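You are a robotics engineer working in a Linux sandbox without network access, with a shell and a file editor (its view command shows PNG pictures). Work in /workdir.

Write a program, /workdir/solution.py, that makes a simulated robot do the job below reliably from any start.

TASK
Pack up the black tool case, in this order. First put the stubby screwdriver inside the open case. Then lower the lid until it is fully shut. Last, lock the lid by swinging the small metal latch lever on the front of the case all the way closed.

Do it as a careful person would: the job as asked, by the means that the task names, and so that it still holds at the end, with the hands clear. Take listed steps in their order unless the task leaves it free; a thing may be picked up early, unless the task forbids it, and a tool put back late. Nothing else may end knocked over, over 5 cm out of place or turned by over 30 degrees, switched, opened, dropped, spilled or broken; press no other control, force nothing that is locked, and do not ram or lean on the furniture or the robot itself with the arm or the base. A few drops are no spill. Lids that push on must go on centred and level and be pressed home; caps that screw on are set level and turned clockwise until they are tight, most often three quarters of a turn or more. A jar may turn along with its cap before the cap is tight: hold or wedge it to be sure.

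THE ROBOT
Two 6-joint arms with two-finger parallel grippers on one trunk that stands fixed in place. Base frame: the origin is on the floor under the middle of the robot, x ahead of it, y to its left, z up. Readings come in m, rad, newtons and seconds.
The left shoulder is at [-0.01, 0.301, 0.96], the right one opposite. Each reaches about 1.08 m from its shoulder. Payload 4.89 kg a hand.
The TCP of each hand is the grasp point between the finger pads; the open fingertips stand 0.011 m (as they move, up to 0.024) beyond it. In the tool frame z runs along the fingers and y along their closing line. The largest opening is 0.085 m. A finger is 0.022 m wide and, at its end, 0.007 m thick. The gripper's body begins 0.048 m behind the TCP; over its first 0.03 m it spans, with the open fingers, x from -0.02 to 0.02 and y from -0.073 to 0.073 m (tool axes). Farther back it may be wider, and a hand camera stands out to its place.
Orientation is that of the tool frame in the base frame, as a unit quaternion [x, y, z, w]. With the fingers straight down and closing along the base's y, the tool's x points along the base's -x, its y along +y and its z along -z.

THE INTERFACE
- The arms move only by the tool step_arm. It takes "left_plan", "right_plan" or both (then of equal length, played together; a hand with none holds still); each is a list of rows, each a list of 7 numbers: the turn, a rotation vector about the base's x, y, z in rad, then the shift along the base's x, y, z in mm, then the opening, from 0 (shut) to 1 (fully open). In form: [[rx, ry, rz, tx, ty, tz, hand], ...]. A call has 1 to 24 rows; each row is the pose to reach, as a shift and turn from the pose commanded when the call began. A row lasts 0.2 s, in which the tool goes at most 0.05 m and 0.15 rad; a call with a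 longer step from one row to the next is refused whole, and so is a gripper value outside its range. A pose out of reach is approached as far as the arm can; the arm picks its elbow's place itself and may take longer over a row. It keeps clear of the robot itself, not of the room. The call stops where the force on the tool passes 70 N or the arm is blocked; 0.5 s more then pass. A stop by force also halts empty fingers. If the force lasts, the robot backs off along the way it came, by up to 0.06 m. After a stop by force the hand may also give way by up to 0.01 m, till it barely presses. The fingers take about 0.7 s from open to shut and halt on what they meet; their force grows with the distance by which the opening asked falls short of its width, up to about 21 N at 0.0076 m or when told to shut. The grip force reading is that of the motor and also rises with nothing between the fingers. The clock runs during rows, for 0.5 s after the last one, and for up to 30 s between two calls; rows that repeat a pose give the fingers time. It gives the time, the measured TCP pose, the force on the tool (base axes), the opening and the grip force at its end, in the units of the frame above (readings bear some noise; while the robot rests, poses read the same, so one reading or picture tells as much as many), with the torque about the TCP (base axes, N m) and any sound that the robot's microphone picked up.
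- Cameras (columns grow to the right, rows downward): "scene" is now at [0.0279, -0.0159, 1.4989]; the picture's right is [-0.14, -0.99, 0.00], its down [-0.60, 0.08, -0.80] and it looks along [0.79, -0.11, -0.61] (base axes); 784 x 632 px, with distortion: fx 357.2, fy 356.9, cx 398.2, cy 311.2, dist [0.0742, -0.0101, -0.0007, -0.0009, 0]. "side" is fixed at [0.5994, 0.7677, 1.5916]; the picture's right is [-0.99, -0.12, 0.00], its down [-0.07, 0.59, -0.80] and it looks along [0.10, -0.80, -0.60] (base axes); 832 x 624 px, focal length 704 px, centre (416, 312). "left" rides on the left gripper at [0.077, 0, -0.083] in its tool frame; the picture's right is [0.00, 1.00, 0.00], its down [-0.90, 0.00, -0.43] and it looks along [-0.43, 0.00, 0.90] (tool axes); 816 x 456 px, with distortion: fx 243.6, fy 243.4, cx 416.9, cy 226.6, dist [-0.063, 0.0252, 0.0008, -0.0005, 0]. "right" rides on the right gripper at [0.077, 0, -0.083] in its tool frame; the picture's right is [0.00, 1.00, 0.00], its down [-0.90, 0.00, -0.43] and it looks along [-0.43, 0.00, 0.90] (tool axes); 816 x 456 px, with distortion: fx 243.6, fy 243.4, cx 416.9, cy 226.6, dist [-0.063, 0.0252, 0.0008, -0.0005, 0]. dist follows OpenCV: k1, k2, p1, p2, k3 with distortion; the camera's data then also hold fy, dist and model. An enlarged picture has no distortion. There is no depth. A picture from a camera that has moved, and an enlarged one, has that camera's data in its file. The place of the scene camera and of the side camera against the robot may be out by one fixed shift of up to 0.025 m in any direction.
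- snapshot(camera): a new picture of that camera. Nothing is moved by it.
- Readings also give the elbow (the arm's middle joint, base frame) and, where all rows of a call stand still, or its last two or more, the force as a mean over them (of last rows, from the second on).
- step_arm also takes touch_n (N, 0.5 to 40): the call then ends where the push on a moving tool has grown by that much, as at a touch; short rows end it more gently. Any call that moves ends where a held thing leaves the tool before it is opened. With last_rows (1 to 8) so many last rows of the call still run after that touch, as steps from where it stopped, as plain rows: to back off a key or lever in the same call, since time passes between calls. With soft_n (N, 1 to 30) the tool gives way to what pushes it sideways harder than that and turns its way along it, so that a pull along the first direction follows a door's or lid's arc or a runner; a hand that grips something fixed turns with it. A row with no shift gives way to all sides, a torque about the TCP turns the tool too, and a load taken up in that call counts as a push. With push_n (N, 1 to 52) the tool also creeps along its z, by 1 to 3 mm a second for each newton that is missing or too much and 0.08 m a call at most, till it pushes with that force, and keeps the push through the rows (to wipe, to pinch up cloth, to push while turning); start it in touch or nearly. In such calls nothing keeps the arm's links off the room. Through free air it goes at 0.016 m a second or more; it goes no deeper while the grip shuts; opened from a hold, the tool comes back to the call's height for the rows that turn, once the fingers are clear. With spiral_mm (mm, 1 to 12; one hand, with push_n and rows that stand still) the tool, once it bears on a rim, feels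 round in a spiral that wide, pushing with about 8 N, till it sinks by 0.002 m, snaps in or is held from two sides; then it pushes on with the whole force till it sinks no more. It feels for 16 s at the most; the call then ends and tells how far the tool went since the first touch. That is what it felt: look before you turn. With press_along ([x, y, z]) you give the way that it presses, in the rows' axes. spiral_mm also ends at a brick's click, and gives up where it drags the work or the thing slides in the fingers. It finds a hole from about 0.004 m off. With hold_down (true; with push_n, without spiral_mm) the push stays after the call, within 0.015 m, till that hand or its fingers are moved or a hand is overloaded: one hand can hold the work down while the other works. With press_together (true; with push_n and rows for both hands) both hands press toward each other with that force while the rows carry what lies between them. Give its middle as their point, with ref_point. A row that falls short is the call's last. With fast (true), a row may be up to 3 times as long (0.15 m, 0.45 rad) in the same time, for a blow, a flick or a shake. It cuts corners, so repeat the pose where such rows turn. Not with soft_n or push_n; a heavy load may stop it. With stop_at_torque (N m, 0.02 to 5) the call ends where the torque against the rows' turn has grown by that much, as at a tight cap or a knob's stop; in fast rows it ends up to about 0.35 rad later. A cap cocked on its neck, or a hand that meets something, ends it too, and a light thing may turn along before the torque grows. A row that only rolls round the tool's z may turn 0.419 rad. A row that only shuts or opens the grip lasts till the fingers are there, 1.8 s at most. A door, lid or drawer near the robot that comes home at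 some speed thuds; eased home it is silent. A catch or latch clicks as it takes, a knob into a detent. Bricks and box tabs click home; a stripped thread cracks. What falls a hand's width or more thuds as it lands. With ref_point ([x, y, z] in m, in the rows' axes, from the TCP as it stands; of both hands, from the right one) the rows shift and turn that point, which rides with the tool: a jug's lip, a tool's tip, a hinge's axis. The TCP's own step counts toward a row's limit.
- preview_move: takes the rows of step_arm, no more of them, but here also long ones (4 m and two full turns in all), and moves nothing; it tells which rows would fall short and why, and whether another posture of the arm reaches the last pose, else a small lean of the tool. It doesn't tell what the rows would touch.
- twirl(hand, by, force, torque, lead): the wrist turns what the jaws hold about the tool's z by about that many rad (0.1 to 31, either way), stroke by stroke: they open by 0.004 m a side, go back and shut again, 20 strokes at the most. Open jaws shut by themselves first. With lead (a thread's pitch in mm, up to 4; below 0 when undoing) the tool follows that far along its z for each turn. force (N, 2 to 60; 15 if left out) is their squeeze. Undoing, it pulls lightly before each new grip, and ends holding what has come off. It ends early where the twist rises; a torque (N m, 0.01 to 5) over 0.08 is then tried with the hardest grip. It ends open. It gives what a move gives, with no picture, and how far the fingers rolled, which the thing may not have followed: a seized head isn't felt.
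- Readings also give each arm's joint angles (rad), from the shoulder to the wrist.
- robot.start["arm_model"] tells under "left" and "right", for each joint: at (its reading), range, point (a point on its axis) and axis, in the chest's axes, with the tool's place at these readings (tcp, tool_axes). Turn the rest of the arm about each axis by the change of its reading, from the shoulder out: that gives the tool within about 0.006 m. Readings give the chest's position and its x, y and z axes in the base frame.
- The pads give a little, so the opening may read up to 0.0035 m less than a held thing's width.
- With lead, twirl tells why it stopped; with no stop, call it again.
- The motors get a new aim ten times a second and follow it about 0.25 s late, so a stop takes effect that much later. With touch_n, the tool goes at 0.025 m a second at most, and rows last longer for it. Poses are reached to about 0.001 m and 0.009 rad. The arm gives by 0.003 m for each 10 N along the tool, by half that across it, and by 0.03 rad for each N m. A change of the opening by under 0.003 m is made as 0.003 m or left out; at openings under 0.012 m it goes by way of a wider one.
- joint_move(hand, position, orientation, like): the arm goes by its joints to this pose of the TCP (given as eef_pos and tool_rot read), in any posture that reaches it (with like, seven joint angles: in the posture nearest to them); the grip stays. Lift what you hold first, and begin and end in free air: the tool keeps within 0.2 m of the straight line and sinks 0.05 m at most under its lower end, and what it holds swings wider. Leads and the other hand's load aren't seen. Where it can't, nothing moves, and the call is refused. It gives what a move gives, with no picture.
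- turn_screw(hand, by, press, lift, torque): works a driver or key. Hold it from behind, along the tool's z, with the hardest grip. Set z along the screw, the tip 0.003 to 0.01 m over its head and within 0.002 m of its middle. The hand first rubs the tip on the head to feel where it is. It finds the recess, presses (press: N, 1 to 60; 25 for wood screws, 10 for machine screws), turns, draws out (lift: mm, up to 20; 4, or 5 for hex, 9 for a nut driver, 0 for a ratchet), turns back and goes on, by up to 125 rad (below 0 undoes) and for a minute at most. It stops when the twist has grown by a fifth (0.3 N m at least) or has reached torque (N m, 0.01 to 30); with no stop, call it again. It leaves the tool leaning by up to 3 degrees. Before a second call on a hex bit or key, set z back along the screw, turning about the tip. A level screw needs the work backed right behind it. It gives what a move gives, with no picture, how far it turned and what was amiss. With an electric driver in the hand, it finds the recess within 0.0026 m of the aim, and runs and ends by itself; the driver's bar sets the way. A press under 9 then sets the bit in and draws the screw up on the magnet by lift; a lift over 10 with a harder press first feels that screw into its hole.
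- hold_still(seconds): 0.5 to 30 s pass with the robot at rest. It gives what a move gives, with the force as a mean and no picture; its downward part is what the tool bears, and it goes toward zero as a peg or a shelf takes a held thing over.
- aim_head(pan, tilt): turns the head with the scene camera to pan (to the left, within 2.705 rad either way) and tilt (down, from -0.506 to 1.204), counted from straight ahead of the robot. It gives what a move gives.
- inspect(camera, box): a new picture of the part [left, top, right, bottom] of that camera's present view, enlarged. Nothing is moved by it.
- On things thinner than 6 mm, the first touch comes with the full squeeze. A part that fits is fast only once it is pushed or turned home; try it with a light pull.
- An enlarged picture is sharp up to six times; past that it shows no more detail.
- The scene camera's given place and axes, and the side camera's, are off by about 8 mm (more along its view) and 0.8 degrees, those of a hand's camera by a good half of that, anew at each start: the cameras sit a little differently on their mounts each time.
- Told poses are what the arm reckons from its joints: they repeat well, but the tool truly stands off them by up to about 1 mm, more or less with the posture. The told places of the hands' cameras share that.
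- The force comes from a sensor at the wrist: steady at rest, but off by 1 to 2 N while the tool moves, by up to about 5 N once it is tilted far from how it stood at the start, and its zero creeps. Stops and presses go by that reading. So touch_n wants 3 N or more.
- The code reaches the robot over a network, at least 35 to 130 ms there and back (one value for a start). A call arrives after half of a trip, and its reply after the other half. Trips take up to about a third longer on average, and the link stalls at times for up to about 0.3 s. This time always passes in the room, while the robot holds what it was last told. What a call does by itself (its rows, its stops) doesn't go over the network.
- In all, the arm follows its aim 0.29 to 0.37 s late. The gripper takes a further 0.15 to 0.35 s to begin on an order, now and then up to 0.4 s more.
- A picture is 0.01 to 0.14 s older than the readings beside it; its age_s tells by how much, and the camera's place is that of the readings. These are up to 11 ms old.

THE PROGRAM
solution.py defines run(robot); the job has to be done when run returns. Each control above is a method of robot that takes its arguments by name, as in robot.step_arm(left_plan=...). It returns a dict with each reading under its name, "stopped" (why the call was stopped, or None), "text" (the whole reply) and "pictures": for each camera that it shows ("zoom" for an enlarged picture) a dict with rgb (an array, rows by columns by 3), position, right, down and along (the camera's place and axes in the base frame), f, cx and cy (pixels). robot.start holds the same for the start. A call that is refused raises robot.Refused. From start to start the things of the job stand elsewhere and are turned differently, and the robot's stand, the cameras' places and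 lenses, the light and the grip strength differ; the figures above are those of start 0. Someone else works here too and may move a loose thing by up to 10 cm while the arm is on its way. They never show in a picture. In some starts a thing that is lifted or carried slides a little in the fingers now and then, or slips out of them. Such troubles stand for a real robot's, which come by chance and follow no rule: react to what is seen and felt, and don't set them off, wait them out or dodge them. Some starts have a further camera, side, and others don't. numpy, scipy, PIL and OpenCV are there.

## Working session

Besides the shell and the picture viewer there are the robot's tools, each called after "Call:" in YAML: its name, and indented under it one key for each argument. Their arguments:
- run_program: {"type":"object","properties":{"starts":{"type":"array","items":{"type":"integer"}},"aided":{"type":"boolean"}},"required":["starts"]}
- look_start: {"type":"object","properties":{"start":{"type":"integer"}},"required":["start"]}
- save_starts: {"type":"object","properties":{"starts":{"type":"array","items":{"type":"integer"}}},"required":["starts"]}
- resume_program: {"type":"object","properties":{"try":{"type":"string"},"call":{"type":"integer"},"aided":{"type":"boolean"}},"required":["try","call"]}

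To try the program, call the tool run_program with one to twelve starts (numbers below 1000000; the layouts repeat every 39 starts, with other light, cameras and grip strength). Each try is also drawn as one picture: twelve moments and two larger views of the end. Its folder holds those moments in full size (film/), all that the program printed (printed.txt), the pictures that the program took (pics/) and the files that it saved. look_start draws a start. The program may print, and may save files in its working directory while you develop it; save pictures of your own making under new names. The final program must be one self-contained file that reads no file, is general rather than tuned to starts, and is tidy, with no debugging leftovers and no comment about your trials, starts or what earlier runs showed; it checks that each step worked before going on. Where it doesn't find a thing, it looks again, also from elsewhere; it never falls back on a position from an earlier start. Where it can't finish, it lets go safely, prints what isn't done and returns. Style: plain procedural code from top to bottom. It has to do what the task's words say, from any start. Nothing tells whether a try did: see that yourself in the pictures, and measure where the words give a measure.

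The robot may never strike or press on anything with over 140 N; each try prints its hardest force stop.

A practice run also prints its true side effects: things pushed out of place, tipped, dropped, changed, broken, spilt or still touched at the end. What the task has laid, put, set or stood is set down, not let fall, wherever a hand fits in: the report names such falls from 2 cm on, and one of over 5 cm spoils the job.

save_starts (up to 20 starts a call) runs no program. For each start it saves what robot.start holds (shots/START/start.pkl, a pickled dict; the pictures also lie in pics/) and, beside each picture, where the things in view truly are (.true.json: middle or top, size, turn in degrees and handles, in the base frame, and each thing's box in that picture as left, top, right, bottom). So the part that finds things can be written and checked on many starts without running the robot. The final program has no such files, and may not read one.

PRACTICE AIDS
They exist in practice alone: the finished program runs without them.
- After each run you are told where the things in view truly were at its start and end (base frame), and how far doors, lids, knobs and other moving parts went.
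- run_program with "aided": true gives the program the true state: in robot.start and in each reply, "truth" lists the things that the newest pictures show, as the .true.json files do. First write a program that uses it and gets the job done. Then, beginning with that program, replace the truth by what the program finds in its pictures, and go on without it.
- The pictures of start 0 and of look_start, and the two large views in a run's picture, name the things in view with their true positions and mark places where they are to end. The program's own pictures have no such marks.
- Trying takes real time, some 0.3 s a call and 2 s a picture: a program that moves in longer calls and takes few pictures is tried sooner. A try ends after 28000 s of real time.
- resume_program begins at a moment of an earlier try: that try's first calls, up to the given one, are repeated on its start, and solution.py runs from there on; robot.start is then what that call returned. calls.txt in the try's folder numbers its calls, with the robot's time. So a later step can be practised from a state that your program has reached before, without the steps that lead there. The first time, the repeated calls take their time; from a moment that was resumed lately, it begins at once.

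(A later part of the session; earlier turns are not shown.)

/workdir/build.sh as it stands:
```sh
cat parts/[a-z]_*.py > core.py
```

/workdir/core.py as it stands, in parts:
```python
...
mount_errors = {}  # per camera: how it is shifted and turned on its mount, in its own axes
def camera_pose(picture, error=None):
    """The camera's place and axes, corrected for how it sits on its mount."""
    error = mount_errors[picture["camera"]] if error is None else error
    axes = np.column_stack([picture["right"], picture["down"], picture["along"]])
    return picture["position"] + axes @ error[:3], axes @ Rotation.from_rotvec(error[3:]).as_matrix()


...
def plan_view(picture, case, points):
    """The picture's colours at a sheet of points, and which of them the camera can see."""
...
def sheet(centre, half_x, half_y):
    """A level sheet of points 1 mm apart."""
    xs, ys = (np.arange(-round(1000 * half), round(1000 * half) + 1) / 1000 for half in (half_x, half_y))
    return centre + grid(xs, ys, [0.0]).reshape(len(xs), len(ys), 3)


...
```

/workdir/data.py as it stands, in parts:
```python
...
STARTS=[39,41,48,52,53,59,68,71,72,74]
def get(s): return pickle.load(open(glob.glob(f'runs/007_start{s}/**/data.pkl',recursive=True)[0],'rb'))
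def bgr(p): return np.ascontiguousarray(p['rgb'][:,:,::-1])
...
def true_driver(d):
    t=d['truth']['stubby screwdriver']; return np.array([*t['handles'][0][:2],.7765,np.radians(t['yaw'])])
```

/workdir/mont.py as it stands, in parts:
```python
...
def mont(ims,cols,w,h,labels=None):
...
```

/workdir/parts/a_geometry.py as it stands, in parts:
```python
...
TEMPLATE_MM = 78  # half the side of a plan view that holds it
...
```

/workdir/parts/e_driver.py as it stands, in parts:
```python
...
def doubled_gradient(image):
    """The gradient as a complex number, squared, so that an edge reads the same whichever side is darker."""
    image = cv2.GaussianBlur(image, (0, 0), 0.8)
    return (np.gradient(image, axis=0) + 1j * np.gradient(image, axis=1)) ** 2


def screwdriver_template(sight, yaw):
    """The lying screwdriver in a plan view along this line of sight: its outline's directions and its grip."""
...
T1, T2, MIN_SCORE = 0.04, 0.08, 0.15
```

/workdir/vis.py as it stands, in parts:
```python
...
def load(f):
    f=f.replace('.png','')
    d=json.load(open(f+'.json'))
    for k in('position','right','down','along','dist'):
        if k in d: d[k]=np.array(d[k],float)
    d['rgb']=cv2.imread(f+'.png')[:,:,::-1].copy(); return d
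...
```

```bash
cd /workdir && cat parts/d_case.py parts/e_driver.py && cat data.py t5.py t6.py parts/dev_collect.py
```

```text
# ---------------------------------------------------------------- finding the case

def spot_case(picture):
    """A rough pose of the open case: where its shape covers dark pixels and has bright ones round it."""
    level = np.log(brightness(picture) + 10)
    dark, light = np.percentile(level, [1, 70])
    darkness = cv2.GaussianBlur(np.clip((light - level) / (light - dark), 0, 1) ** 2, (0, 0), 1.5)
    upright = np.array([0, 0, 0, 0, np.radians(85)])
    along = np.linspace(-0.19, 0.19, 5)
    inside = np.vstack([grid([-0.115], along, [0.02, 0.10]), grid([0.11], along, [0.09]),
                        from_lid(upright, grid([-0.22, -0.13, -0.04], along, [0.0]))])
    outside = np.vstack([grid([-0.14], along, [0.0]), grid([-0.11, 0.0, 0.11], [-0.24, 0.24], [0.12]),
                         from_lid(upright, grid([-0.2, -0.1], [-0.24, 0.24], [0.0])),
                         from_lid(upright, grid([-0.26], [-0.19, -0.1, 0.1, 0.19], [0.033]))])
    places = grid(np.arange(0.5, 1.21, 0.02), np.arange(-0.6, 0.61, 0.02), np.arange(0.64, 0.93, 0.04))
    best_score, best = 0.45, None
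    for yaw in np.radians(np.arange(-30, 31, 10)):
        inner, outer = (sample(darkness, project(picture, places[:, None] + points @ turn(Z, yaw).T)).mean(axis=1)
                        for points in (inside, outside))
        if (inner - outer).max() > best_score:
            best_score, best = (inner - outer).max(), np.r_[places[np.argmax(inner - outer)], yaw, upright[4]]
    return best


def case_edges(case):
    """Points along the case's rounded edges and the lid's bar: centres, directions and radii."""
    def rim(middle, z):
        return ([[middle + x, y, z, *Y, 0.002] for x in (-0.1145, 0.1145) for y in np.linspace(-0.19, 0.19, 30)]
                + [[middle + x, y, z, *X, 0.002] for y in (-0.2088, 0.2088) for x in np.linspace(-0.095, 0.095, 20)])

    corners = [[*point, *Z, 0.012] for point in grid([-0.103, 0.103], [-0.197, 0.197], np.linspace(0.02, 0.1, 10))]
    bar = [[*(LID_BAR + y * Y), *Y, 0.004] for y in np.linspace(-0.03, 0.03, 10)]
    body = np.array(rim(0, 0.007) + rim(0, 0.1177) + corners)
    lid = np.array(rim(-HINGE[0], 0.004) + rim(-HINGE[0], 0.0312) + bar)
    centres = np.vstack([from_case(case, body[:, :3]), from_lid(case, lid[:, :3])])
    directions = np.vstack([body[:, 3:6], lid[:, 3:6] @ turn(Y, case[4]).T]) @ turn(Z, case[3]).T
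    return centres, directions, np.r_[body[:, 6], lid[:, 6]]


def case_outline(eye, edges):
    """Both flanks of each edge as seen from the eye, and the outward direction there."""
    centres, directions, radii = edges
    outward = unit(np.cross(directions, centres - eye))
    outward = np.vstack([outward, -outward])
    return np.tile(centres, (2, 1)) + np.tile(radii, 2)[:, None] * outward, outward


def measure_outline(picture, case, reach):
    """Find the step from black to background within reach (m) of the case's expected outline.

    Returns the numbers of the outline points found, their pixels, the normals there, and the share found.
    """
    edges = case_edges(case)
    points, outward = case_outline(camera_pose(picture)[0], edges)
    free = ~case_in_line(picture, case, points + 0.003 * outward)
    free &= ~case_in_line(picture, case, points + 0.012 * outward)
    numbers = np.flatnonzero(free & in_view(picture, points + 0.008 * outward) & in_view(picture, points))
    points, outward = points[numbers], outward[numbers]
    pixels = project(picture, points)
    tangents = unit(project(picture, points + 0.001 * np.tile(edges[1], (2, 1))[numbers]) - pixels)
    normals = project(picture, points + reach * outward) - pixels
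    normals -= tangents * np.sum(normals * tangents, axis=1, keepdims=True)
    span, normals = np.linalg.norm(normals, axis=1, keepdims=True), unit(normals)
    steps = np.arange(-60, 60.1, 0.5)
    profile = sample(brightness(picture), pixels[:, None] + steps[:, None] * normals[:, None])
    inner = np.roll(ndimage.maximum_filter1d(profile, 5, axis=1), 6, axis=1)
    outer = np.roll(ndimage.uniform_filter1d(profile, 3, axis=1), -4, axis=1)
    contrast = np.where(np.abs(steps) < np.clip(span, 3, 55), (outer + 12) / (inner + 12), 0)
    rows, peak = np.arange(len(numbers))[:, None], contrast.argmax(axis=1)[:, None]
    near = peak + np.arange(-4, 8)
    rise = np.maximum(np.gradient(profile, axis=1)[rows, near], 1e-3) ** 3
    found = pixels + normals * (np.sum(rise * steps[near], axis=1) / rise.sum(axis=1))[:, None]
    clear = contrast.max(axis=1) > 1.35
    return numbers[clear], found[clear], normals[clear], len(numbers)


def fit_case(pictures, case, calibrate=()):
    """Fit the case's pose to its outline in the pictures, and with it the mounts of the cameras named.

    Each picture may also be turned a little by the play in the joints.
    Returns the pose and the share of the outline that the pictures bear out.
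    """
    def mounts(values):
        return {camera: values[5 + 6 * i:11 + 6 * i] * MOUNT_SPREAD[camera] for i, camera in enumerate(calibrate)}

    def misfits(values):
        edges, errors, distances = case_edges(values[:5]), {**mount_errors, **mounts(values)}, []
        plays = values[5 + 6 * len(calibrate):].reshape(-1, 3) * JOINT_PLAY
        for picture, play, (numbers, found, normals, _) in zip(pictures, plays, measured):
            error = errors[picture["camera"]] + np.r_[0, 0, 0, play]
            points = case_outline(camera_pose(picture, error)[0], edges)[0][numbers]
            distances.append(np.sum((project(picture, points, error) - found) * normals, axis=1))
        return np.concatenate(distances)

    def residuals(values, tolerance):
        distances = misfits(values)
        return np.r_[distances / np.hypot(1, distances / tolerance), values[5:]]

    values = np.concatenate([case, *(mount_errors[camera] / MOUNT_SPREAD[camera] for camera in calibrate),
                             np.zeros(3 * len(pictures))])
    for reach in (0.03, 0.02, 0.008, 0.004, 0.003):
        measured = [measure_outline(picture, values[:5], reach) for picture in pictures]
        if sum(len(m[0]) for m in measured) < 20:
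            return case, 0.0
        values = least_squares(residuals, values, args=(400 * reach,), x_scale="jac", max_nfev=12).x
        mount_errors.update(mounts(values))
    return values[:5], np.sum(np.abs(misfits(values)) < 1.5) / sum(m[3] for m in measured)


# ---------------------------------------------------------------- finding the screwdriver

def plan_view(picture, case, points):
    """The picture's colours at a sheet of points, and which of them the camera can see."""
    pixels = project(picture, points).astype(np.float32)
    middle = tuple(np.array(pixels.shape[:2]) // 2)
    spacing = min(np.linalg.norm(np.diff(pixels, axis=axis)[middle]) for axis in (0, 1))
    smooth = cv2.GaussianBlur(picture["rgb"].astype(np.float32), (0, 0), float(np.clip(0.5 * spacing, 0.6, 4.0)))
    colours = cv2.remap(smooth, pixels[..., 0], pixels[..., 1], cv2.INTER_LINEAR, borderMode=cv2.BORDER_REPLICATE)
    some = points[::3, ::3]
    seen = in_view(picture, some) & ~case_in_line(picture, case, some, as_far_as=1.0, margin=0.002)
    return colours, np.kron(seen, np.ones((3, 3), bool))[:points.shape[0], :points.shape[1]]


def sheet(centre, half_x, half_y):
    """A level sheet of points 1 mm apart."""
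    xs, ys = (np.arange(-round(1000 * half), round(1000 * half) + 1) / 1000 for half in (half_x, half_y))
    return centre + grid(xs, ys, [0.0]).reshape(len(xs), len(ys), 3)


def doubled_gradient(image):
    """The gradient as a complex number, squared, so that an edge reads the same whichever side is darker."""
    image = cv2.GaussianBlur(image, (0, 0), 0.8)
    return (np.gradient(image, axis=0) + 1j * np.gradient(image, axis=1)) ** 2


def screwdriver_template(sight, yaw):
    """The lying screwdriver in a plan view along this line of sight: its outline's directions and its grip."""
    def silhouette(profile):
        angles = np.linspace(0, 2 * np.pi, 24, endpoint=False)
        points = np.array([[x, r * np.cos(a), r * np.sin(a)] for x, r in profile for a in angles]) @ turn(Z, yaw).T
        flat = 1000 * (points - np.outer(points[:, 2] / sight[2], sight))[:, 1::-1] + TEMPLATE_MM
        canvas = np.zeros((4 * (2 * TEMPLATE_MM + 1),) * 2, np.float32)
        cv2.fillConvexPoly(canvas, cv2.convexHull(np.round(4 * flat + 1.5).astype(np.int32)), 1.0)
        return cv2.resize(canvas, None, fx=0.25, fy=0.25, interpolation=cv2.INTER_AREA)

    grip = silhouette(GRIP_PROFILE)
    edges = doubled_gradient(np.maximum(grip, silhouette(SHAFT_PROFILE)))
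    edges /= np.abs(edges).sum()
    core = cv2.erode(grip, cv2.getStructuringElement(cv2.MORPH_ELLIPSE, (9, 9)))
    return np.dstack([edges.real, edges.imag, core / core.sum()]).astype(np.float32)


def match_screwdriver(picture, case, centre, half_x, half_y, yaw_step):
    """Score a screwdriver at every place and yaw in a level area. Returns the best scores and their poses."""
    points = sheet(centre, half_x + TEMPLATE_MM / 1000, half_y + TEMPLATE_MM / 1000)
    colours, seen = plan_view(picture, case, points)
    level = np.log(colours + 15)
    gradients = doubled_gradient(level)
    strength = np.abs(gradients).sum(axis=2)
    edges = gradients.sum(axis=2) / (strength + T1 ** 2) * seen
    plain = T2 ** 2 / (strength + T2 ** 2)
    grey = np.clip((0.8 - np.ptp(level, axis=2)) / 0.3, 0, 1)
    dark = np.clip((190 - colours.max(axis=2)) / 50, 0, 1)
    features = np.dstack([edges.real, edges.imag, plain * grey * dark * seen - 1]).astype(np.float32)
    places = points[TEMPLATE_MM:-TEMPLATE_MM, TEMPLATE_MM:-TEMPLATE_MM]
    scores, yaws = np.full(places.shape[:2], -np.inf), np.zeros(places.shape[:2])
    for yaw in np.radians(np.arange(-180, 180, yaw_step)):
        score = cv2.matchTemplate(features, screwdriver_template(centre - camera_pose(picture)[0], yaw), cv2.TM_CCORR)
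        yaws[score > scores] = yaw
        scores = np.maximum(scores, score)
    return scores, np.dstack([places, yaws])


def in_case(case, point):
    return bool(np.all(np.abs(to_case(case, point[:3])[:2]) < FLOOR[:2]))


def spot_screwdriver(picture, case, centre, half_x, half_y):
    """The pose of the screwdriver lying within an area of the table or of the case's floor, or None."""
    scores, poses = match_screwdriver(picture, case, np.r_[centre[:2], case[2] + GRIP_HEIGHT], half_x, half_y, 15)
    best_score, best = MIN_SCORE, None
    LOG.clear()
    for _ in range(3):
        place = poses[np.unravel_index(scores.argmax(), scores.shape)][:3]
        s0 = scores.max()
        scores[np.linalg.norm(poses[..., :3] - place, axis=2) < 0.03] = -np.inf
        close, candidates = match_screwdriver(picture, case, place + FLOOR * Z * in_case(case, place), 0.015, 0.015, 4)
        LOG.append((s0, close.max(), candidates[np.unravel_index(close.argmax(), close.shape)]))
        if close.max() > best_score:
            best_score, best = close.max(), candidates[np.unravel_index(close.argmax(), close.shape)]
    return best

LOG = []
T1, T2, MIN_SCORE = 0.04, 0.08, 0.15

import pickle,glob,numpy as np,cv2
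from mont import mont
STARTS=[39,41,48,52,53,59,68,71,72,74]
def get(s): return pickle.load(open(glob.glob(f'runs/007_start{s}/**/data.pkl',recursive=True)[0],'rb'))
def bgr(p): return np.ascontiguousarray(p['rgb'][:,:,::-1])
def true_case(d): return np.array([*d['truth']['tool case']['top'][:2],.76,0,np.radians(80)])
def true_driver(d):
    t=d['truth']['stubby screwdriver']; return np.array([*t['handles'][0][:2],.7765,np.radians(t['yaw'])])
from t2 import *
import sys
fits=pickle.load(open('fits.pkl','rb'))
for k in sys.argv[1:]:
  print(k)
  for s in STARTS:
    d=get(s);c=fits[s][0];mount_errors.update(fits[s][1]);p=d[k][1];t=true_driver(d);t0=time.time()
    a=(from_case(c,np.array([.08,.46,0])),.26,.26) if 'table' in k else (t[:3]+[.02,-.02,0],.13,.13)
    b=spot_screwdriver(p,c,*a)
    e=None if b is None else np.r_[1000*(b-t)[:2],(np.degrees(b[3]-t[3])+180)%360-180]
    print(' ',s,e,' '.join('%.2f/%.2f'%l[:2] for l in LOG),round(time.time()-t0,1))
from t2 import *
fits=pickle.load(open('fits.pkl','rb'))
ims=[];lab=[]
for s,k in[(74,'left_driver1'),(48,'left_driver1'),(59,'scene_table'),(72,'left_driver0')]:
    d=get(s);c=fits[s][0];mount_errors.update(fits[s][1]);p=d[k][1];t=true_driver(d)
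    spot_screwdriver(p,c,t[:3],.02,.02);b=LOG[0][2]
    col,seen=plan_view(p,c,sheet(b[:3],.078,.078))
    level=np.log(col+15);g=doubled_gradient(level);st=np.abs(g).sum(2);e=g.sum(2)/(st+.04**2)
    T=screwdriver_template(b[:3]-camera_pose(p)[0],b[3])
    plain=.08**2/(st+.08**2);grey=np.clip((0.8 - np.ptp(level, axis=2)) / 0.3, 0, 1)
    print((e.real*T[...,0]+e.imag*T[...,1]).sum(),(plain*T[...,2]).sum(),(grey*T[...,2]).sum(),np.percentile(np.sqrt(st)[T[...,2]>0],[25,50,75,90])*100,np.percentile(np.sqrt(st),[25,50,75,90])*100)
    im=col[:,:,::-1].astype(np.uint8).copy();m=np.hypot(T[...,0],T[...,1]);im2=im.copy();im2[...,1]=np.maximum(im2[...,1],200*m/m.max())
    ims+=[im,im2,np.clip(np.sqrt(st)*600,0,255).astype(np.uint8),np.clip(np.ptp(level,axis=2)*200,0,255).astype(np.uint8)]
cv2.imwrite('v/a.png',mont(ims,4,300,300))
def project(picture, points):
    offset = points - picture["position"]
    depth = np.maximum(offset @ picture["along"], 1e-3)
    x, y = offset @ picture["right"] / depth, offset @ picture["down"] / depth
    return np.stack([picture["f"] * x + picture["cx"], picture["f"] * y + picture["cy"]], axis=-1)

def look(robot,camera,points):
    whole=robot.snapshot(camera=camera)['pictures'][camera]
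    px=project(whole,points); h,w=whole['rgb'].shape[:2]
    lo=np.clip(px.min(0),0,[w-20,h-20]); hi=np.clip(px.max(0),lo+20,[w,h])
    z=robot.inspect(camera=camera,box=[int(a) for a in (*lo,*hi)])['pictures']['zoom']
    for a in (whole,z):
        a['camera']=camera
        if camera in SIDE: a['tool']=tool_pose(camera); a['width']=readings[camera+'_gripper_width']
    return whole,z

def run(robot):
    import pickle
    readings.update(robot.start)
    out={}
    for h in SIDE: move(robot,h,np.array([.45,.62*SIDE[h],1.25]),FINGERS_DOWN,FULL_OPENING)
    r=robot.aim_head(pan=0.05,tilt=0.68); print(r['text'],list(r['pictures']))
    T={t['name']:t for t in robot.start['truth']}
    case=np.array([*T['tool case']['top'][:2],.76,0,np.radians(80)])
    box=from_case(case,grid([-.16,.17],[-.25,.25],[-.01,.13])); box=np.vstack([box,from_case(case,grid([.1],[-.25,.25],[.42]))])
    out['scene_case']=look(robot,'scene',box)
    out['scene_table']=look(robot,'scene',from_case(case,grid([-.2,.33],[.2,.72],[0])))
    for h in ('right','left'):
        for i,(az,el,ro) in enumerate([(40,30,0),(20,70,90),(5,40,-90)]):
            p,R=viewpoint(h,from_case(case,np.array([0.02,0,.15])),.5,az*SIDE[h],el,ro*SIDE[h],case)
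            print(move(robot,h,p,R,FULL_OPENING),np.round(tool_pose(h)[0]-p,4))
            out[f'{h}_case{i}']=look(robot,h,box)
        if h=='right': move(robot,h,np.array([.45,.62*SIDE[h],1.25]),FINGERS_DOWN,FULL_OPENING)
    move(robot,'left',from_case(case,np.array([-.15,.45,.35])),FINGERS_DOWN,FULL_OPENING)
    T.update({t['name']:t for t in robot.snapshot(camera='left')['truth']})
    out['left_table']=look(robot,'left',from_case(case,grid([-.2,.33],[.2,.72],[0])))
    D=np.array(T['stubby screwdriver']['handles'][0])
    for i,(d,az,el,ro) in enumerate([(.3,20,75,0),(.2,40,70,70)]):
        p,R=viewpoint('left',D,d,az,el,ro,case)
        print(move(robot,'left',p,R,FULL_OPENING),np.round(tool_pose('left')[0]-p,4))
        out[f'left_driver{i}']=look(robot,'left',D+grid([-.11,.11],[-.11,.11],[0]))
    out['truth']=T
    pickle.dump(out,open('data.pkl','wb'))
```

```bash
cd /workdir && cat t2.py && cat > t6.py <<'EOF'
from t2 import *
fits=pickle.load(open('fits.pkl','rb'))
ims=[];lab=[]
for s in STARTS:
  for k in ['scene_table','left_driver0','left_driver1']:
    d=get(s);c=fits[s][0];mount_errors.update(fits[s][1]);p=d[k][1];t=true_driver(d)
    col,seen=plan_view(p,c,sheet(t[:3],.09,.09))
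    level=np.log(col+15)
    im=col[:,:,::-1].astype(np.uint8).copy()
    ims+=[im,np.clip(np.ptp(level,axis=2)*200,0,255).astype(np.uint8)]
cv2.imwrite('v/a.png',mont(ims,12,150,150))
EOF
sh build.sh; python3 t6.py
```

```text
from core import *
import core,time
from data import *
np.set_printoptions(precision=1,suppress=True,linewidth=200)
def err(c,t): return np.r_[(c-t)[:3]*1000,np.degrees((c-t)[3:])]
def draw(p,c):
    im=(255*(bgr(p)/255.)**.7).astype(np.uint8);n,f,nr,_=measure_outline(p,c,.003)
    px=project(p,case_outline(camera_pose(p)[0],case_edges(c))[0][n])
    for a,b in zip(px,f):
        cv2.line(im,tuple(int(v) for v in a),tuple(int(v) for v in a+15*(b-a)),(0,255,0),1); cv2.circle(im,tuple(int(round(v)) for v in a),1,(255,255,0),-1)
    return im
if __name__=='__main__':
  res={}
  for s in STARTS:
    d=get(s);t=true_case(d)
    for c in('scene','left','right'): mount_errors[c]=np.zeros(6)
    t0=time.time();c0=spot_case(d['scene_case'][0]);t1=time.time()
    c1,q1=fit_case([d['scene_case'][1]],c0)
    print(s,err(c0,t),err(c1,t),round(q1,2),round(t1-t0,1))
    for h in SIDE:
        t1=time.time()
        c2,q2=fit_case([d[f'{h}_case{i}'][1] for i in range(3)],c1,[h])
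        print('   ',h,err(c2,t),round(q2,2),mount_errors[h]*1000,round(time.time()-t1,1))
    P=[d[f'{h}_case{i}'][1] for i in range(3) for h in SIDE]+[d['scene_case'][1]]
    c3,q3=fit_case(P,c2,['left','right','scene']);print('    all',err(c3,t),round(q3,2),mount_errors['scene']*1000)
    res[s]=(c3,dict(mount_errors))
    if s==48: cv2.imwrite('v/a.png',mont([draw(p,c3) for p in P[1:]],2,816,456))
  pickle.dump(res,open('fits.pkl','wb'))
```

View /workdir/v/a.png

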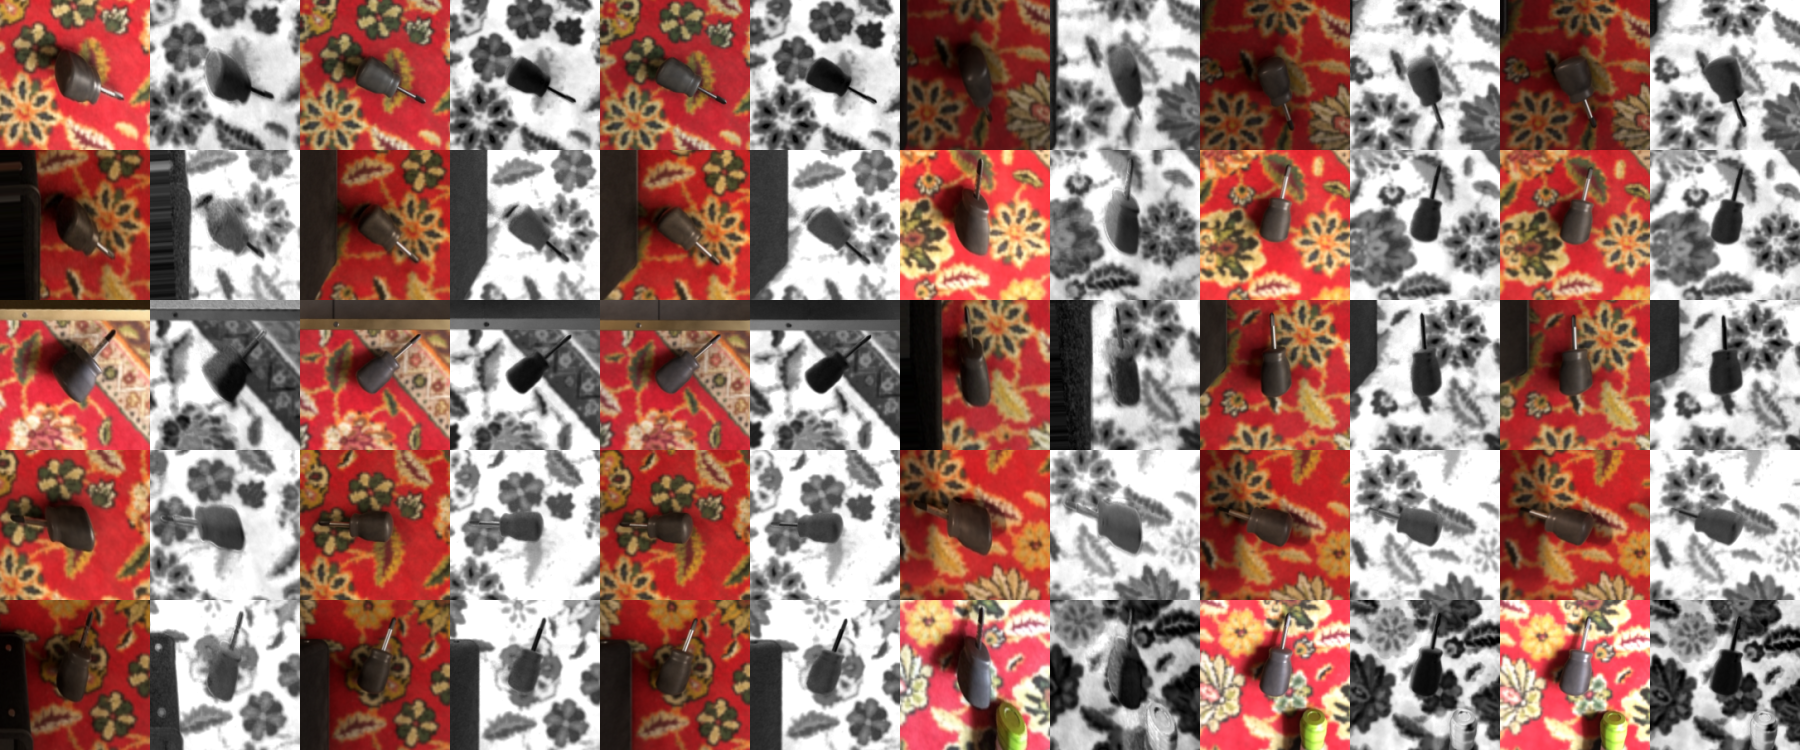

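```bash
cd /workdir && python3 - <<'EOF'
s=open('parts/e_driver.py').read()
old=s[s.index("    return np.dstack([edges.real, edges.imag, core / core.sum()])"):s.index("def in_case")]
new='''    return np.dstack([edges.real, edges.imag]).astype(np.float32), core / core.sum()


def match_screwdriver(picture, case, centre, half_x, half_y, yaw_step):
    """Score a screwdriver at every place and yaw in a level area: its outline must show, round an even grey grip.

    Returns the best score at each place, and the poses that go with them.
    """
    points = sheet(centre, half_x + TEMPLATE_MM / 1000, half_y + TEMPLATE_MM / 1000)
    colours, seen = plan_view(picture, case, points)
    level = np.log(colours + 15)
    hue = level - level.mean(axis=2, keepdims=True)
    hue_edges = doubled_gradient(hue)
    gradients = np.dstack([hue_edges, W * doubled_gradient(level.mean(axis=2))])
    edges = gradients.sum(axis=2) / (np.abs(gradients).sum(axis=2) + T1 ** 2) * seen
    edges = np.dstack([edges.real, edges.imag]).astype(np.float32)
    even = T2 ** 2 / (np.abs(hue_edges).sum(axis=2) + T2 ** 2)
    grey = np.clip((G - np.ptp(level, axis=2)) / 0.3, 0, 1)
    dark = np.clip((200 - colours.max(axis=2)) / 50, 0, 1)
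    like_grip = (even * grey * dark * seen).astype(np.float32)
    places = points[TEMPLATE_MM:-TEMPLATE_MM, TEMPLATE_MM:-TEMPLATE_MM]
    scores, yaws = np.full(places.shape[:2], -np.inf), np.zeros(places.shape[:2])
    for yaw in np.radians(np.arange(-180, 180, yaw_step)):
        outline, grip = screwdriver_template(centre - camera_pose(picture)[0], yaw)
        score = cv2.matchTemplate(edges, outline, cv2.TM_CCORR) * cv2.matchTemplate(like_grip, grip, cv2.TM_CCORR) ** P
        yaws[score > scores] = yaw
        scores = np.maximum(scores, score)
    return scores, np.dstack([places, yaws])


'''
s=s.replace(old,new).replace("T1, T2, MIN_SCORE = 0.04, 0.08, 0.15","T1, T2, MIN_SCORE, W, G, P = 0.03, 0.03, 0.1, 0.3, 1.0, 1")
open('parts/e_driver.py','w').write(s)
EOF
sh build.sh; python3 t5.py left_driver0 left_driver1 left_table scene_table
```

```text
left_driver0
  39 [ 1. -1.  5.] 0.42/0.51 0.16/0.14 0.13/0.14 3.0
  41 [ 3. -1.  3.] 0.45/0.57 0.19/0.17 0.15/0.15 3.1
  48 [1. 2. 3.] 0.35/0.47 0.20/0.27 0.13/0.12 4.4
  52 [-1.  1. -1.] 0.58/0.64 0.17/0.17 0.14/0.15 4.4
  53 [0. 0. 1.] 0.44/0.57 0.24/0.26 0.24/0.25 3.0
  59 [ 1.  1. -2.] 0.44/0.61 0.12/0.22 0.08/0.26 3.3
  68 [ 1.  1. -2.] 0.42/0.50 0.16/0.15 0.14/0.13 3.3
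  71 [ 1. -1. -4.] 0.44/0.55 0.10/0.08 0.09/0.16 3.1
  72 [ 0. -1. -1.] 0.35/0.51 0.21/0.19 0.17/0.16 4.2
  74 [ 0.  2. -1.] 0.41/0.48 0.12/0.11 0.10/0.22 4.0
left_driver1
  39 [0. 2. 1.] 0.44/0.53 0.14/0.15 0.14/0.15 3.5
  41 [0. 0. 3.] 0.42/0.58 0.21/0.18 0.15/0.15 3.3
  48 [1. 1. 3.] 0.39/0.54 0.09/0.11 0.08/0.08 3.6
  52 [ 2.  1. -5.] 0.60/0.64 0.16/0.17 0.15/0.18 3.2
  53 [ 1. -1.  1.] 0.45/0.60 0.25/0.27 0.22/0.22 3.1
  59 [ 1.  1. -2.] 0.54/0.62 0.10/0.19 0.09/0.08 3.2
  68 [ 4. -1.  2.] 0.40/0.49 0.14/0.15 0.14/0.15 3.9
  71 [ 1. -2. -4.] 0.39/0.55 0.14/0.15 0.11/0.08 3.4
  72 [ 0.  0. -1.] 0.38/0.54 0.12/0.12 0.12/0.17 4.1
  74 [ 1.  2. -1.] 0.37/0.47 0.14/0.17 0.13/0.17 3.2
left_table
  39 [ 2.  -0.1  5. ] 0.37/0.52 0.17/0.18 0.17/0.15 4.6
  41 [1.1 1.5 3. ] 0.40/0.49 0.24/0.27 0.23/0.24 5.2
  48 [-232.7  262.7 -141. ] 0.18/0.18 0.15/0.18 0.14/0.17 5.3
  52 [ 0.3  0.  -1. ] 0.40/0.53 0.18/0.19 0.18/0.18 5.2
  53 [-0.4  0.3  1. ] 0.27/0.51 0.20/0.25 0.16/0.16 5.3
  59 [ 0.5  0.1 -2. ] 0.29/0.37 0.18/0.19 0.18/0.16 4.5
  68 [ 2.3  1.9 -6. ] 0.35/0.48 0.19/0.19 0.18/0.22 4.6
  71 [-0.1 -0.6 -4. ] 0.40/0.48 0.15/0.15 0.14/0.15 5.2
  72 [-1.9  0.6 -1. ] 0.42/0.51 0.20/0.21 0.19/0.24 5.0
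  74 [-372.5 -106.1  -77. ] 0.14/0.17 0.14/0.13 0.13/0.13 5.4
scene_table
  39 [ 1.  -1.1  5. ] 0.37/0.46 0.21/0.21 0.14/0.16 5.0
  41 [-4.9 -1.5  3. ] 0.52/0.53 0.27/0.27 0.26/0.27 5.5
  48 [ 3.3 -0.3  7. ] 0.35/0.37 0.20/0.19 0.20/0.19 4.7
  52 [ 2.3 -3.   3. ] 0.42/0.54 0.21/0.20 0.16/0.16 4.1
  53 [2.6 0.3 9. ] 0.32/0.44 0.20/0.19 0.16/0.15 4.0
  59 [0.5 0.1 2. ] 0.31/0.41 0.21/0.21 0.18/0.21 4.0
  68 [  5.3  -0.1 -10. ] 0.45/0.63 0.20/0.20 0.18/0.20 4.7
  71 [ 1.9 -2.6 -8. ] 0.40/0.51 0.19/0.21 0.17/0.16 4.2
  72 [ 1.1 -1.4  3. ] 0.27/0.49 0.20/0.21 0.20/0.21 4.1
  74 [ 0.5 -0.1  7. ] 0.32/0.43 0.20/0.21 0.15/0.21 4.0
```

```bash
cd /workdir && python3 - <<'EOF'
from t2 import *
ims=[bgr(get(s)['left_table'][1]) for s in (48,74)]+[bgr(get(s)[k][1]) for s in (39,48) for k in('left_case1','right_case1')]
cv2.imwrite('v/a.png',mont(ims,2,816,456))
EOF
```

```text
(no output)
```

View /workdir/v/a.png

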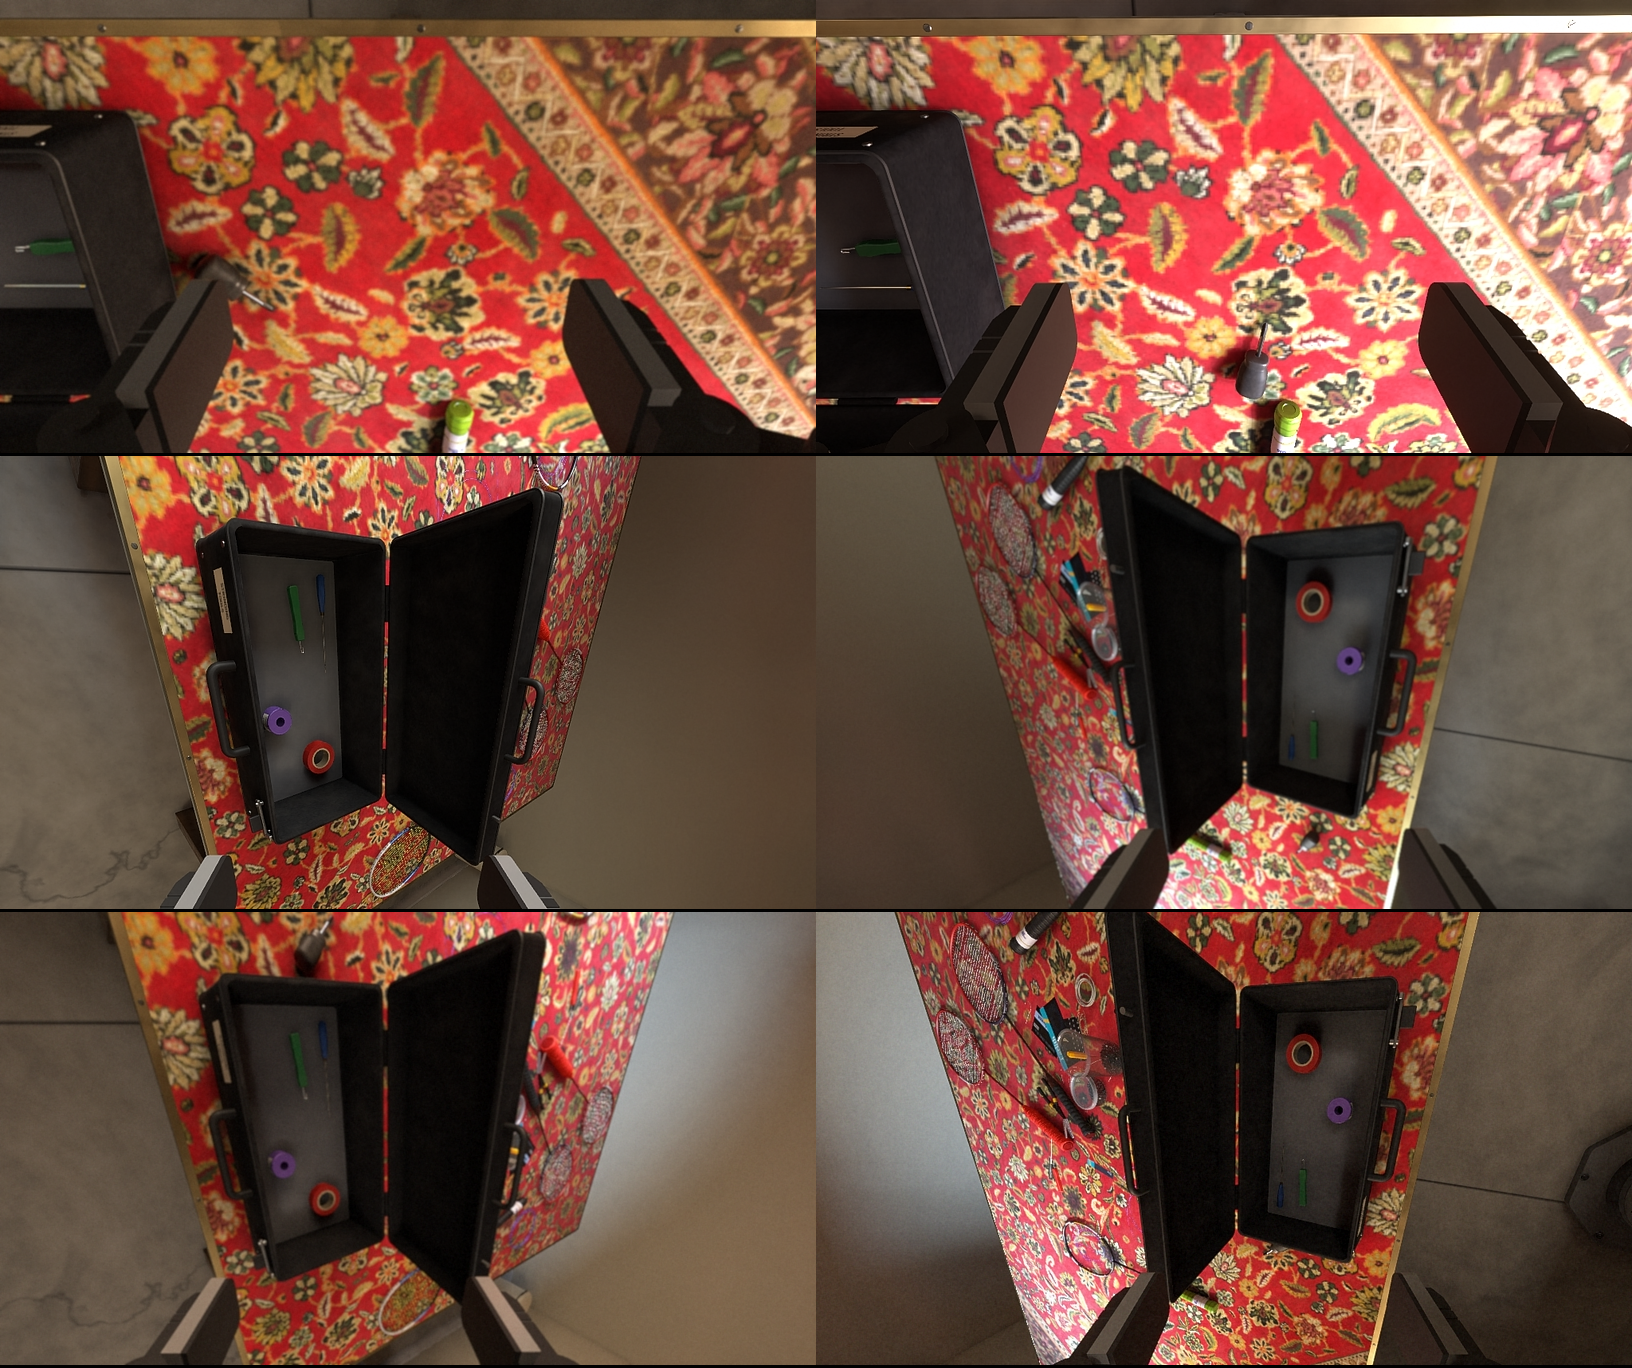

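```bash
cd /workdir && ls runs runs/006_* && cat runs/006_*/solution.py 2>/dev/null | tail -70; cat summ.py; python3 -c "
import json;d=json.load(open('shots/0/pics/000_side.true.json'));
for t in (d if isinstance(d,list) else d['things']): print(t)" | cut -c1-330 | head -40
```

```text
runs:
002_start1
004_start1
005_start0
006_start0
007_start39
007_start41
007_start48
007_start52
007_start53
007_start59
007_start68
007_start71
007_start72
007_start74

runs/006_start0:
calls.txt
film
film.png
pics
printed.txt
solution.py
    return {a['name']:a for a in t}
def proj(pic,P):
    d=np.atleast_2d(P)-pic['position']
    x,y,z=d@pic['right'],d@pic['down'],d@pic['along']
    x,y=x/z,y/z
    k1,k2,p1,p2,_=pic.get('dist',[0]*5)
    r2=x*x+y*y; s=1+k1*r2+k2*r2*r2
    return np.stack([pic['f']*(x*s+2*p1*x*y+p2*(r2+2*x*x))+pic['cx'],pic.get('fy',pic['f'])*(y*s+p1*(r2+2*y*y)+2*p2*x*y)+pic['cy']],-1)
def zoom(robot,cam,P,half):
    pic=robot.snapshot(camera=cam)['pictures'][cam]
    u,v=proj(pic,P)[0]
    return robot.inspect(camera=cam,box=[int(u-half),int(v-half*.75),int(u+half),int(v+half*.75)])
def tip(w): return 0.011-0.0434+np.sqrt(0.05715**2-(w/2-0.0053)**2)
def show(tag,r,h):
    extra={k:v for k,v in r.items() if not (k.startswith(('left','right','chest','head')) or k in('text','truth','pictures','time_s'))}
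    print(tag,r['time_s'],r[h+'_eef_pos'],'F',r[h+'_contact_force'],'M',r[h+'_moment'],'w',r[h+'_gripper_width'],r[h+'_finger_force'],extra)
def follow(robot,h,poses,g,base=None,**kw):
    p0,R0=base or pose(h)
    rows=[[float(a) for a in (*Rot.from_matrix(R@R0.T).as_rotvec(),*((p-p0)*1000),g)] for p,R in poses]
    return note(robot.step_arm(**{h+'_plan':rows},**kw))
def angles(robot):
    T=truth(robot.snapshot(camera='scene'))
    return {k:v.get('now') for k,v in T.items() if 'now' in v}
def run(robot):
    note(robot.start)
    T=truth(robot.start)
    K=np.array(T['tool case latch']['pivot']); C=np.array(T['tool case']['top']); H=np.array(T['tool case lid']['pivot'])
    move(robot,'left',[0.55,0.25,1.15],frame([1,-1,-0.6],[-1,1,-3]))
    def bar(a):
        a=np.radians(a); return H+[-0.2584*np.cos(a)+0.02*np.sin(a),-0.012,0.2584*np.sin(a)+0.02*np.cos(a)]
    pt=np.radians(22)
    R=frame([np.cos(pt),0,-np.sin(pt)],[0,-1,0]); z=R[:,2]
    off=-0.012*z
    g=0.024/0.085
    move(robot,'right',bar(80)+off-0.08*z,R,g)
    robot.snapshot(camera='right')
    r=move(robot,'right',bar(80)+off,R,g,step=0.01,touch_n=4)
    robot.snapshot(camera='right')
    r=move(robot,'right',bar(80)+off,R,0); show('grip',r,'right'); print(angles(robot))
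    zoom(robot,'left',bar(80),70)
    for a0,a1 in [(80,65),(65,50),(50,35),(35,20),(20,6)]:
        r=follow(robot,'right',[(bar(a)+off,R) for a in list(np.linspace(a0,a1,7)[1:])+[a1,a1]],0,base=(bar(a0)+off,R))
        show(a1,r,'right'); print(angles(robot))
    r=follow(robot,'right',[(bar(a)+off,R) for a in np.linspace(6,-1.5,20)[1:]],0,base=(bar(6)+off,R),touch_n=10)
    show('shut',r,'right'); print(angles(robot))
    zoom(robot,'left',bar(0),70)
    p,_=pose('right')
    r=follow(robot,'right',[(p,R)],g,base=(p,R)); show('open',r,'right')
    move(robot,'right',p-0.08*z,R,g)
    print(angles(robot))
    robot.snapshot(camera='right')
    R=frame(z,[0,0,-1])
    move(robot,'right',p-0.08*z,R,g)
    robot.snapshot(camera='right')
    def tipat(a,rad=0.030,side=0.0):
        a=np.radians(a); return K+[-0.010,-rad*np.sin(a)-side*np.cos(a),rad*np.cos(a)-side*np.sin(a)]-0.0245*z
    move(robot,'right',tipat(80,side=0.028)-[0.06,0,0],R,0)
    robot.snapshot(camera='right')
    move(robot,'right',tipat(80,side=0.028),R,0,step=0.01,touch_n=4)
    zoom(robot,'right',K+[0,-0.03,0],100)
    for a,s in [(80,.02),(70,.018),(55,.018),(40,.017),(25,.016),(12,.013),(0,.009)]:
        r=move(robot,'right',tipat(a,side=s),R,0,step=0.001,touch_n=5)
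        show(a,r,'right'); print(angles(robot))
    zoom(robot,'right',K+[0,0,0.03],100)
    move(robot,'right',tipat(0,side=0.02),R,0)
    move(robot,'right',tipat(0,side=0.02)-[0.08,0,-0.03],R,1)
    zoom(robot,'right',K+[0,0,0.03],80)
    move(robot,'right',[0.45,-0.5,1.1],R,1)
    zoom(robot,'scene',K+[0,0,0.03],65)
    print(angles(robot))
import json,glob,pickle
for s in range(40):
    th={}
    for f in glob.glob(f'shots/{s}/pics/*.true.json'):
        for t in json.load(open(f))['things']: th[t['name']]=t
    d=pickle.load(open(f'shots/{s}/start.pkl','rb'))
    sd=th.get('stubby screwdriver',{});c=th['tool case'];l=th['tool case lid'];k=th.get('tool case latch',{})
    print(s,'SD',sd.get('centre'),sd.get('size'),sd.get('yaw'),'C',c['top'],c['size'],c['yaw'],'L',l['pivot'],l['now'],'K',k.get('pivot'),k.get('axis'),k.get('now'),[n for n in th if n not in('stubby screwdriver','tool case','tool case lid','tool case latch')])
for s in range(40):
    d=pickle.load(open(f'shots/{s}/start.pkl','rb'))
    print(s,d['chest position'],d['left_eef_pos'],d['right_eef_pos'],d['head pan, tilt'],{c:(p['rgb'].shape[:2],p['f']) for c,p in d['pictures'].items()},d['pictures']['scene']['position'])
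{'name': 'stubby screwdriver', 'centre': [0.99, 0.236, 0.776], 'size': [0.095, 0.036, 0.033], 'yaw': 59.0, 'tilt': 0, 'foot_top_z': [0.76, 0.793], 'handles': [[0.977, 0.213, 0.776]], 'box': [147, 523, 209, 583]}
{'name': 'tool case', 'top': [0.97, -0.15, 0.768], 'size': [0.404, 0.214], 'yaw': -90.0}
{'name': 'tool case lid', 'centre': [1.093, -0.15, 1.001], 'handles': [[1.062, -0.15, 1.138]], 'moves': 'turns', 'axis': [0.0, 1.0, 0.0], 'pivot': [1.087, -0.15, 0.88], 'now': 80.0, 'shut_open': [0.0, 105.0], 'box': [107, 138, 237, 397]}
{'name': 'tool case latch', 'centre': [0.843, -0.319, 0.858], 'handles': [[0.836, -0.32, 0.857]], 'moves': 'turns', 'axis': [1.0, 0.0, 0.0], 'pivot': [0.848, -0.291, 0.852], 'now': 80.0, 'shut_open': [0.0, 80.0], 'box': [348, 262, 366, 295]}
```

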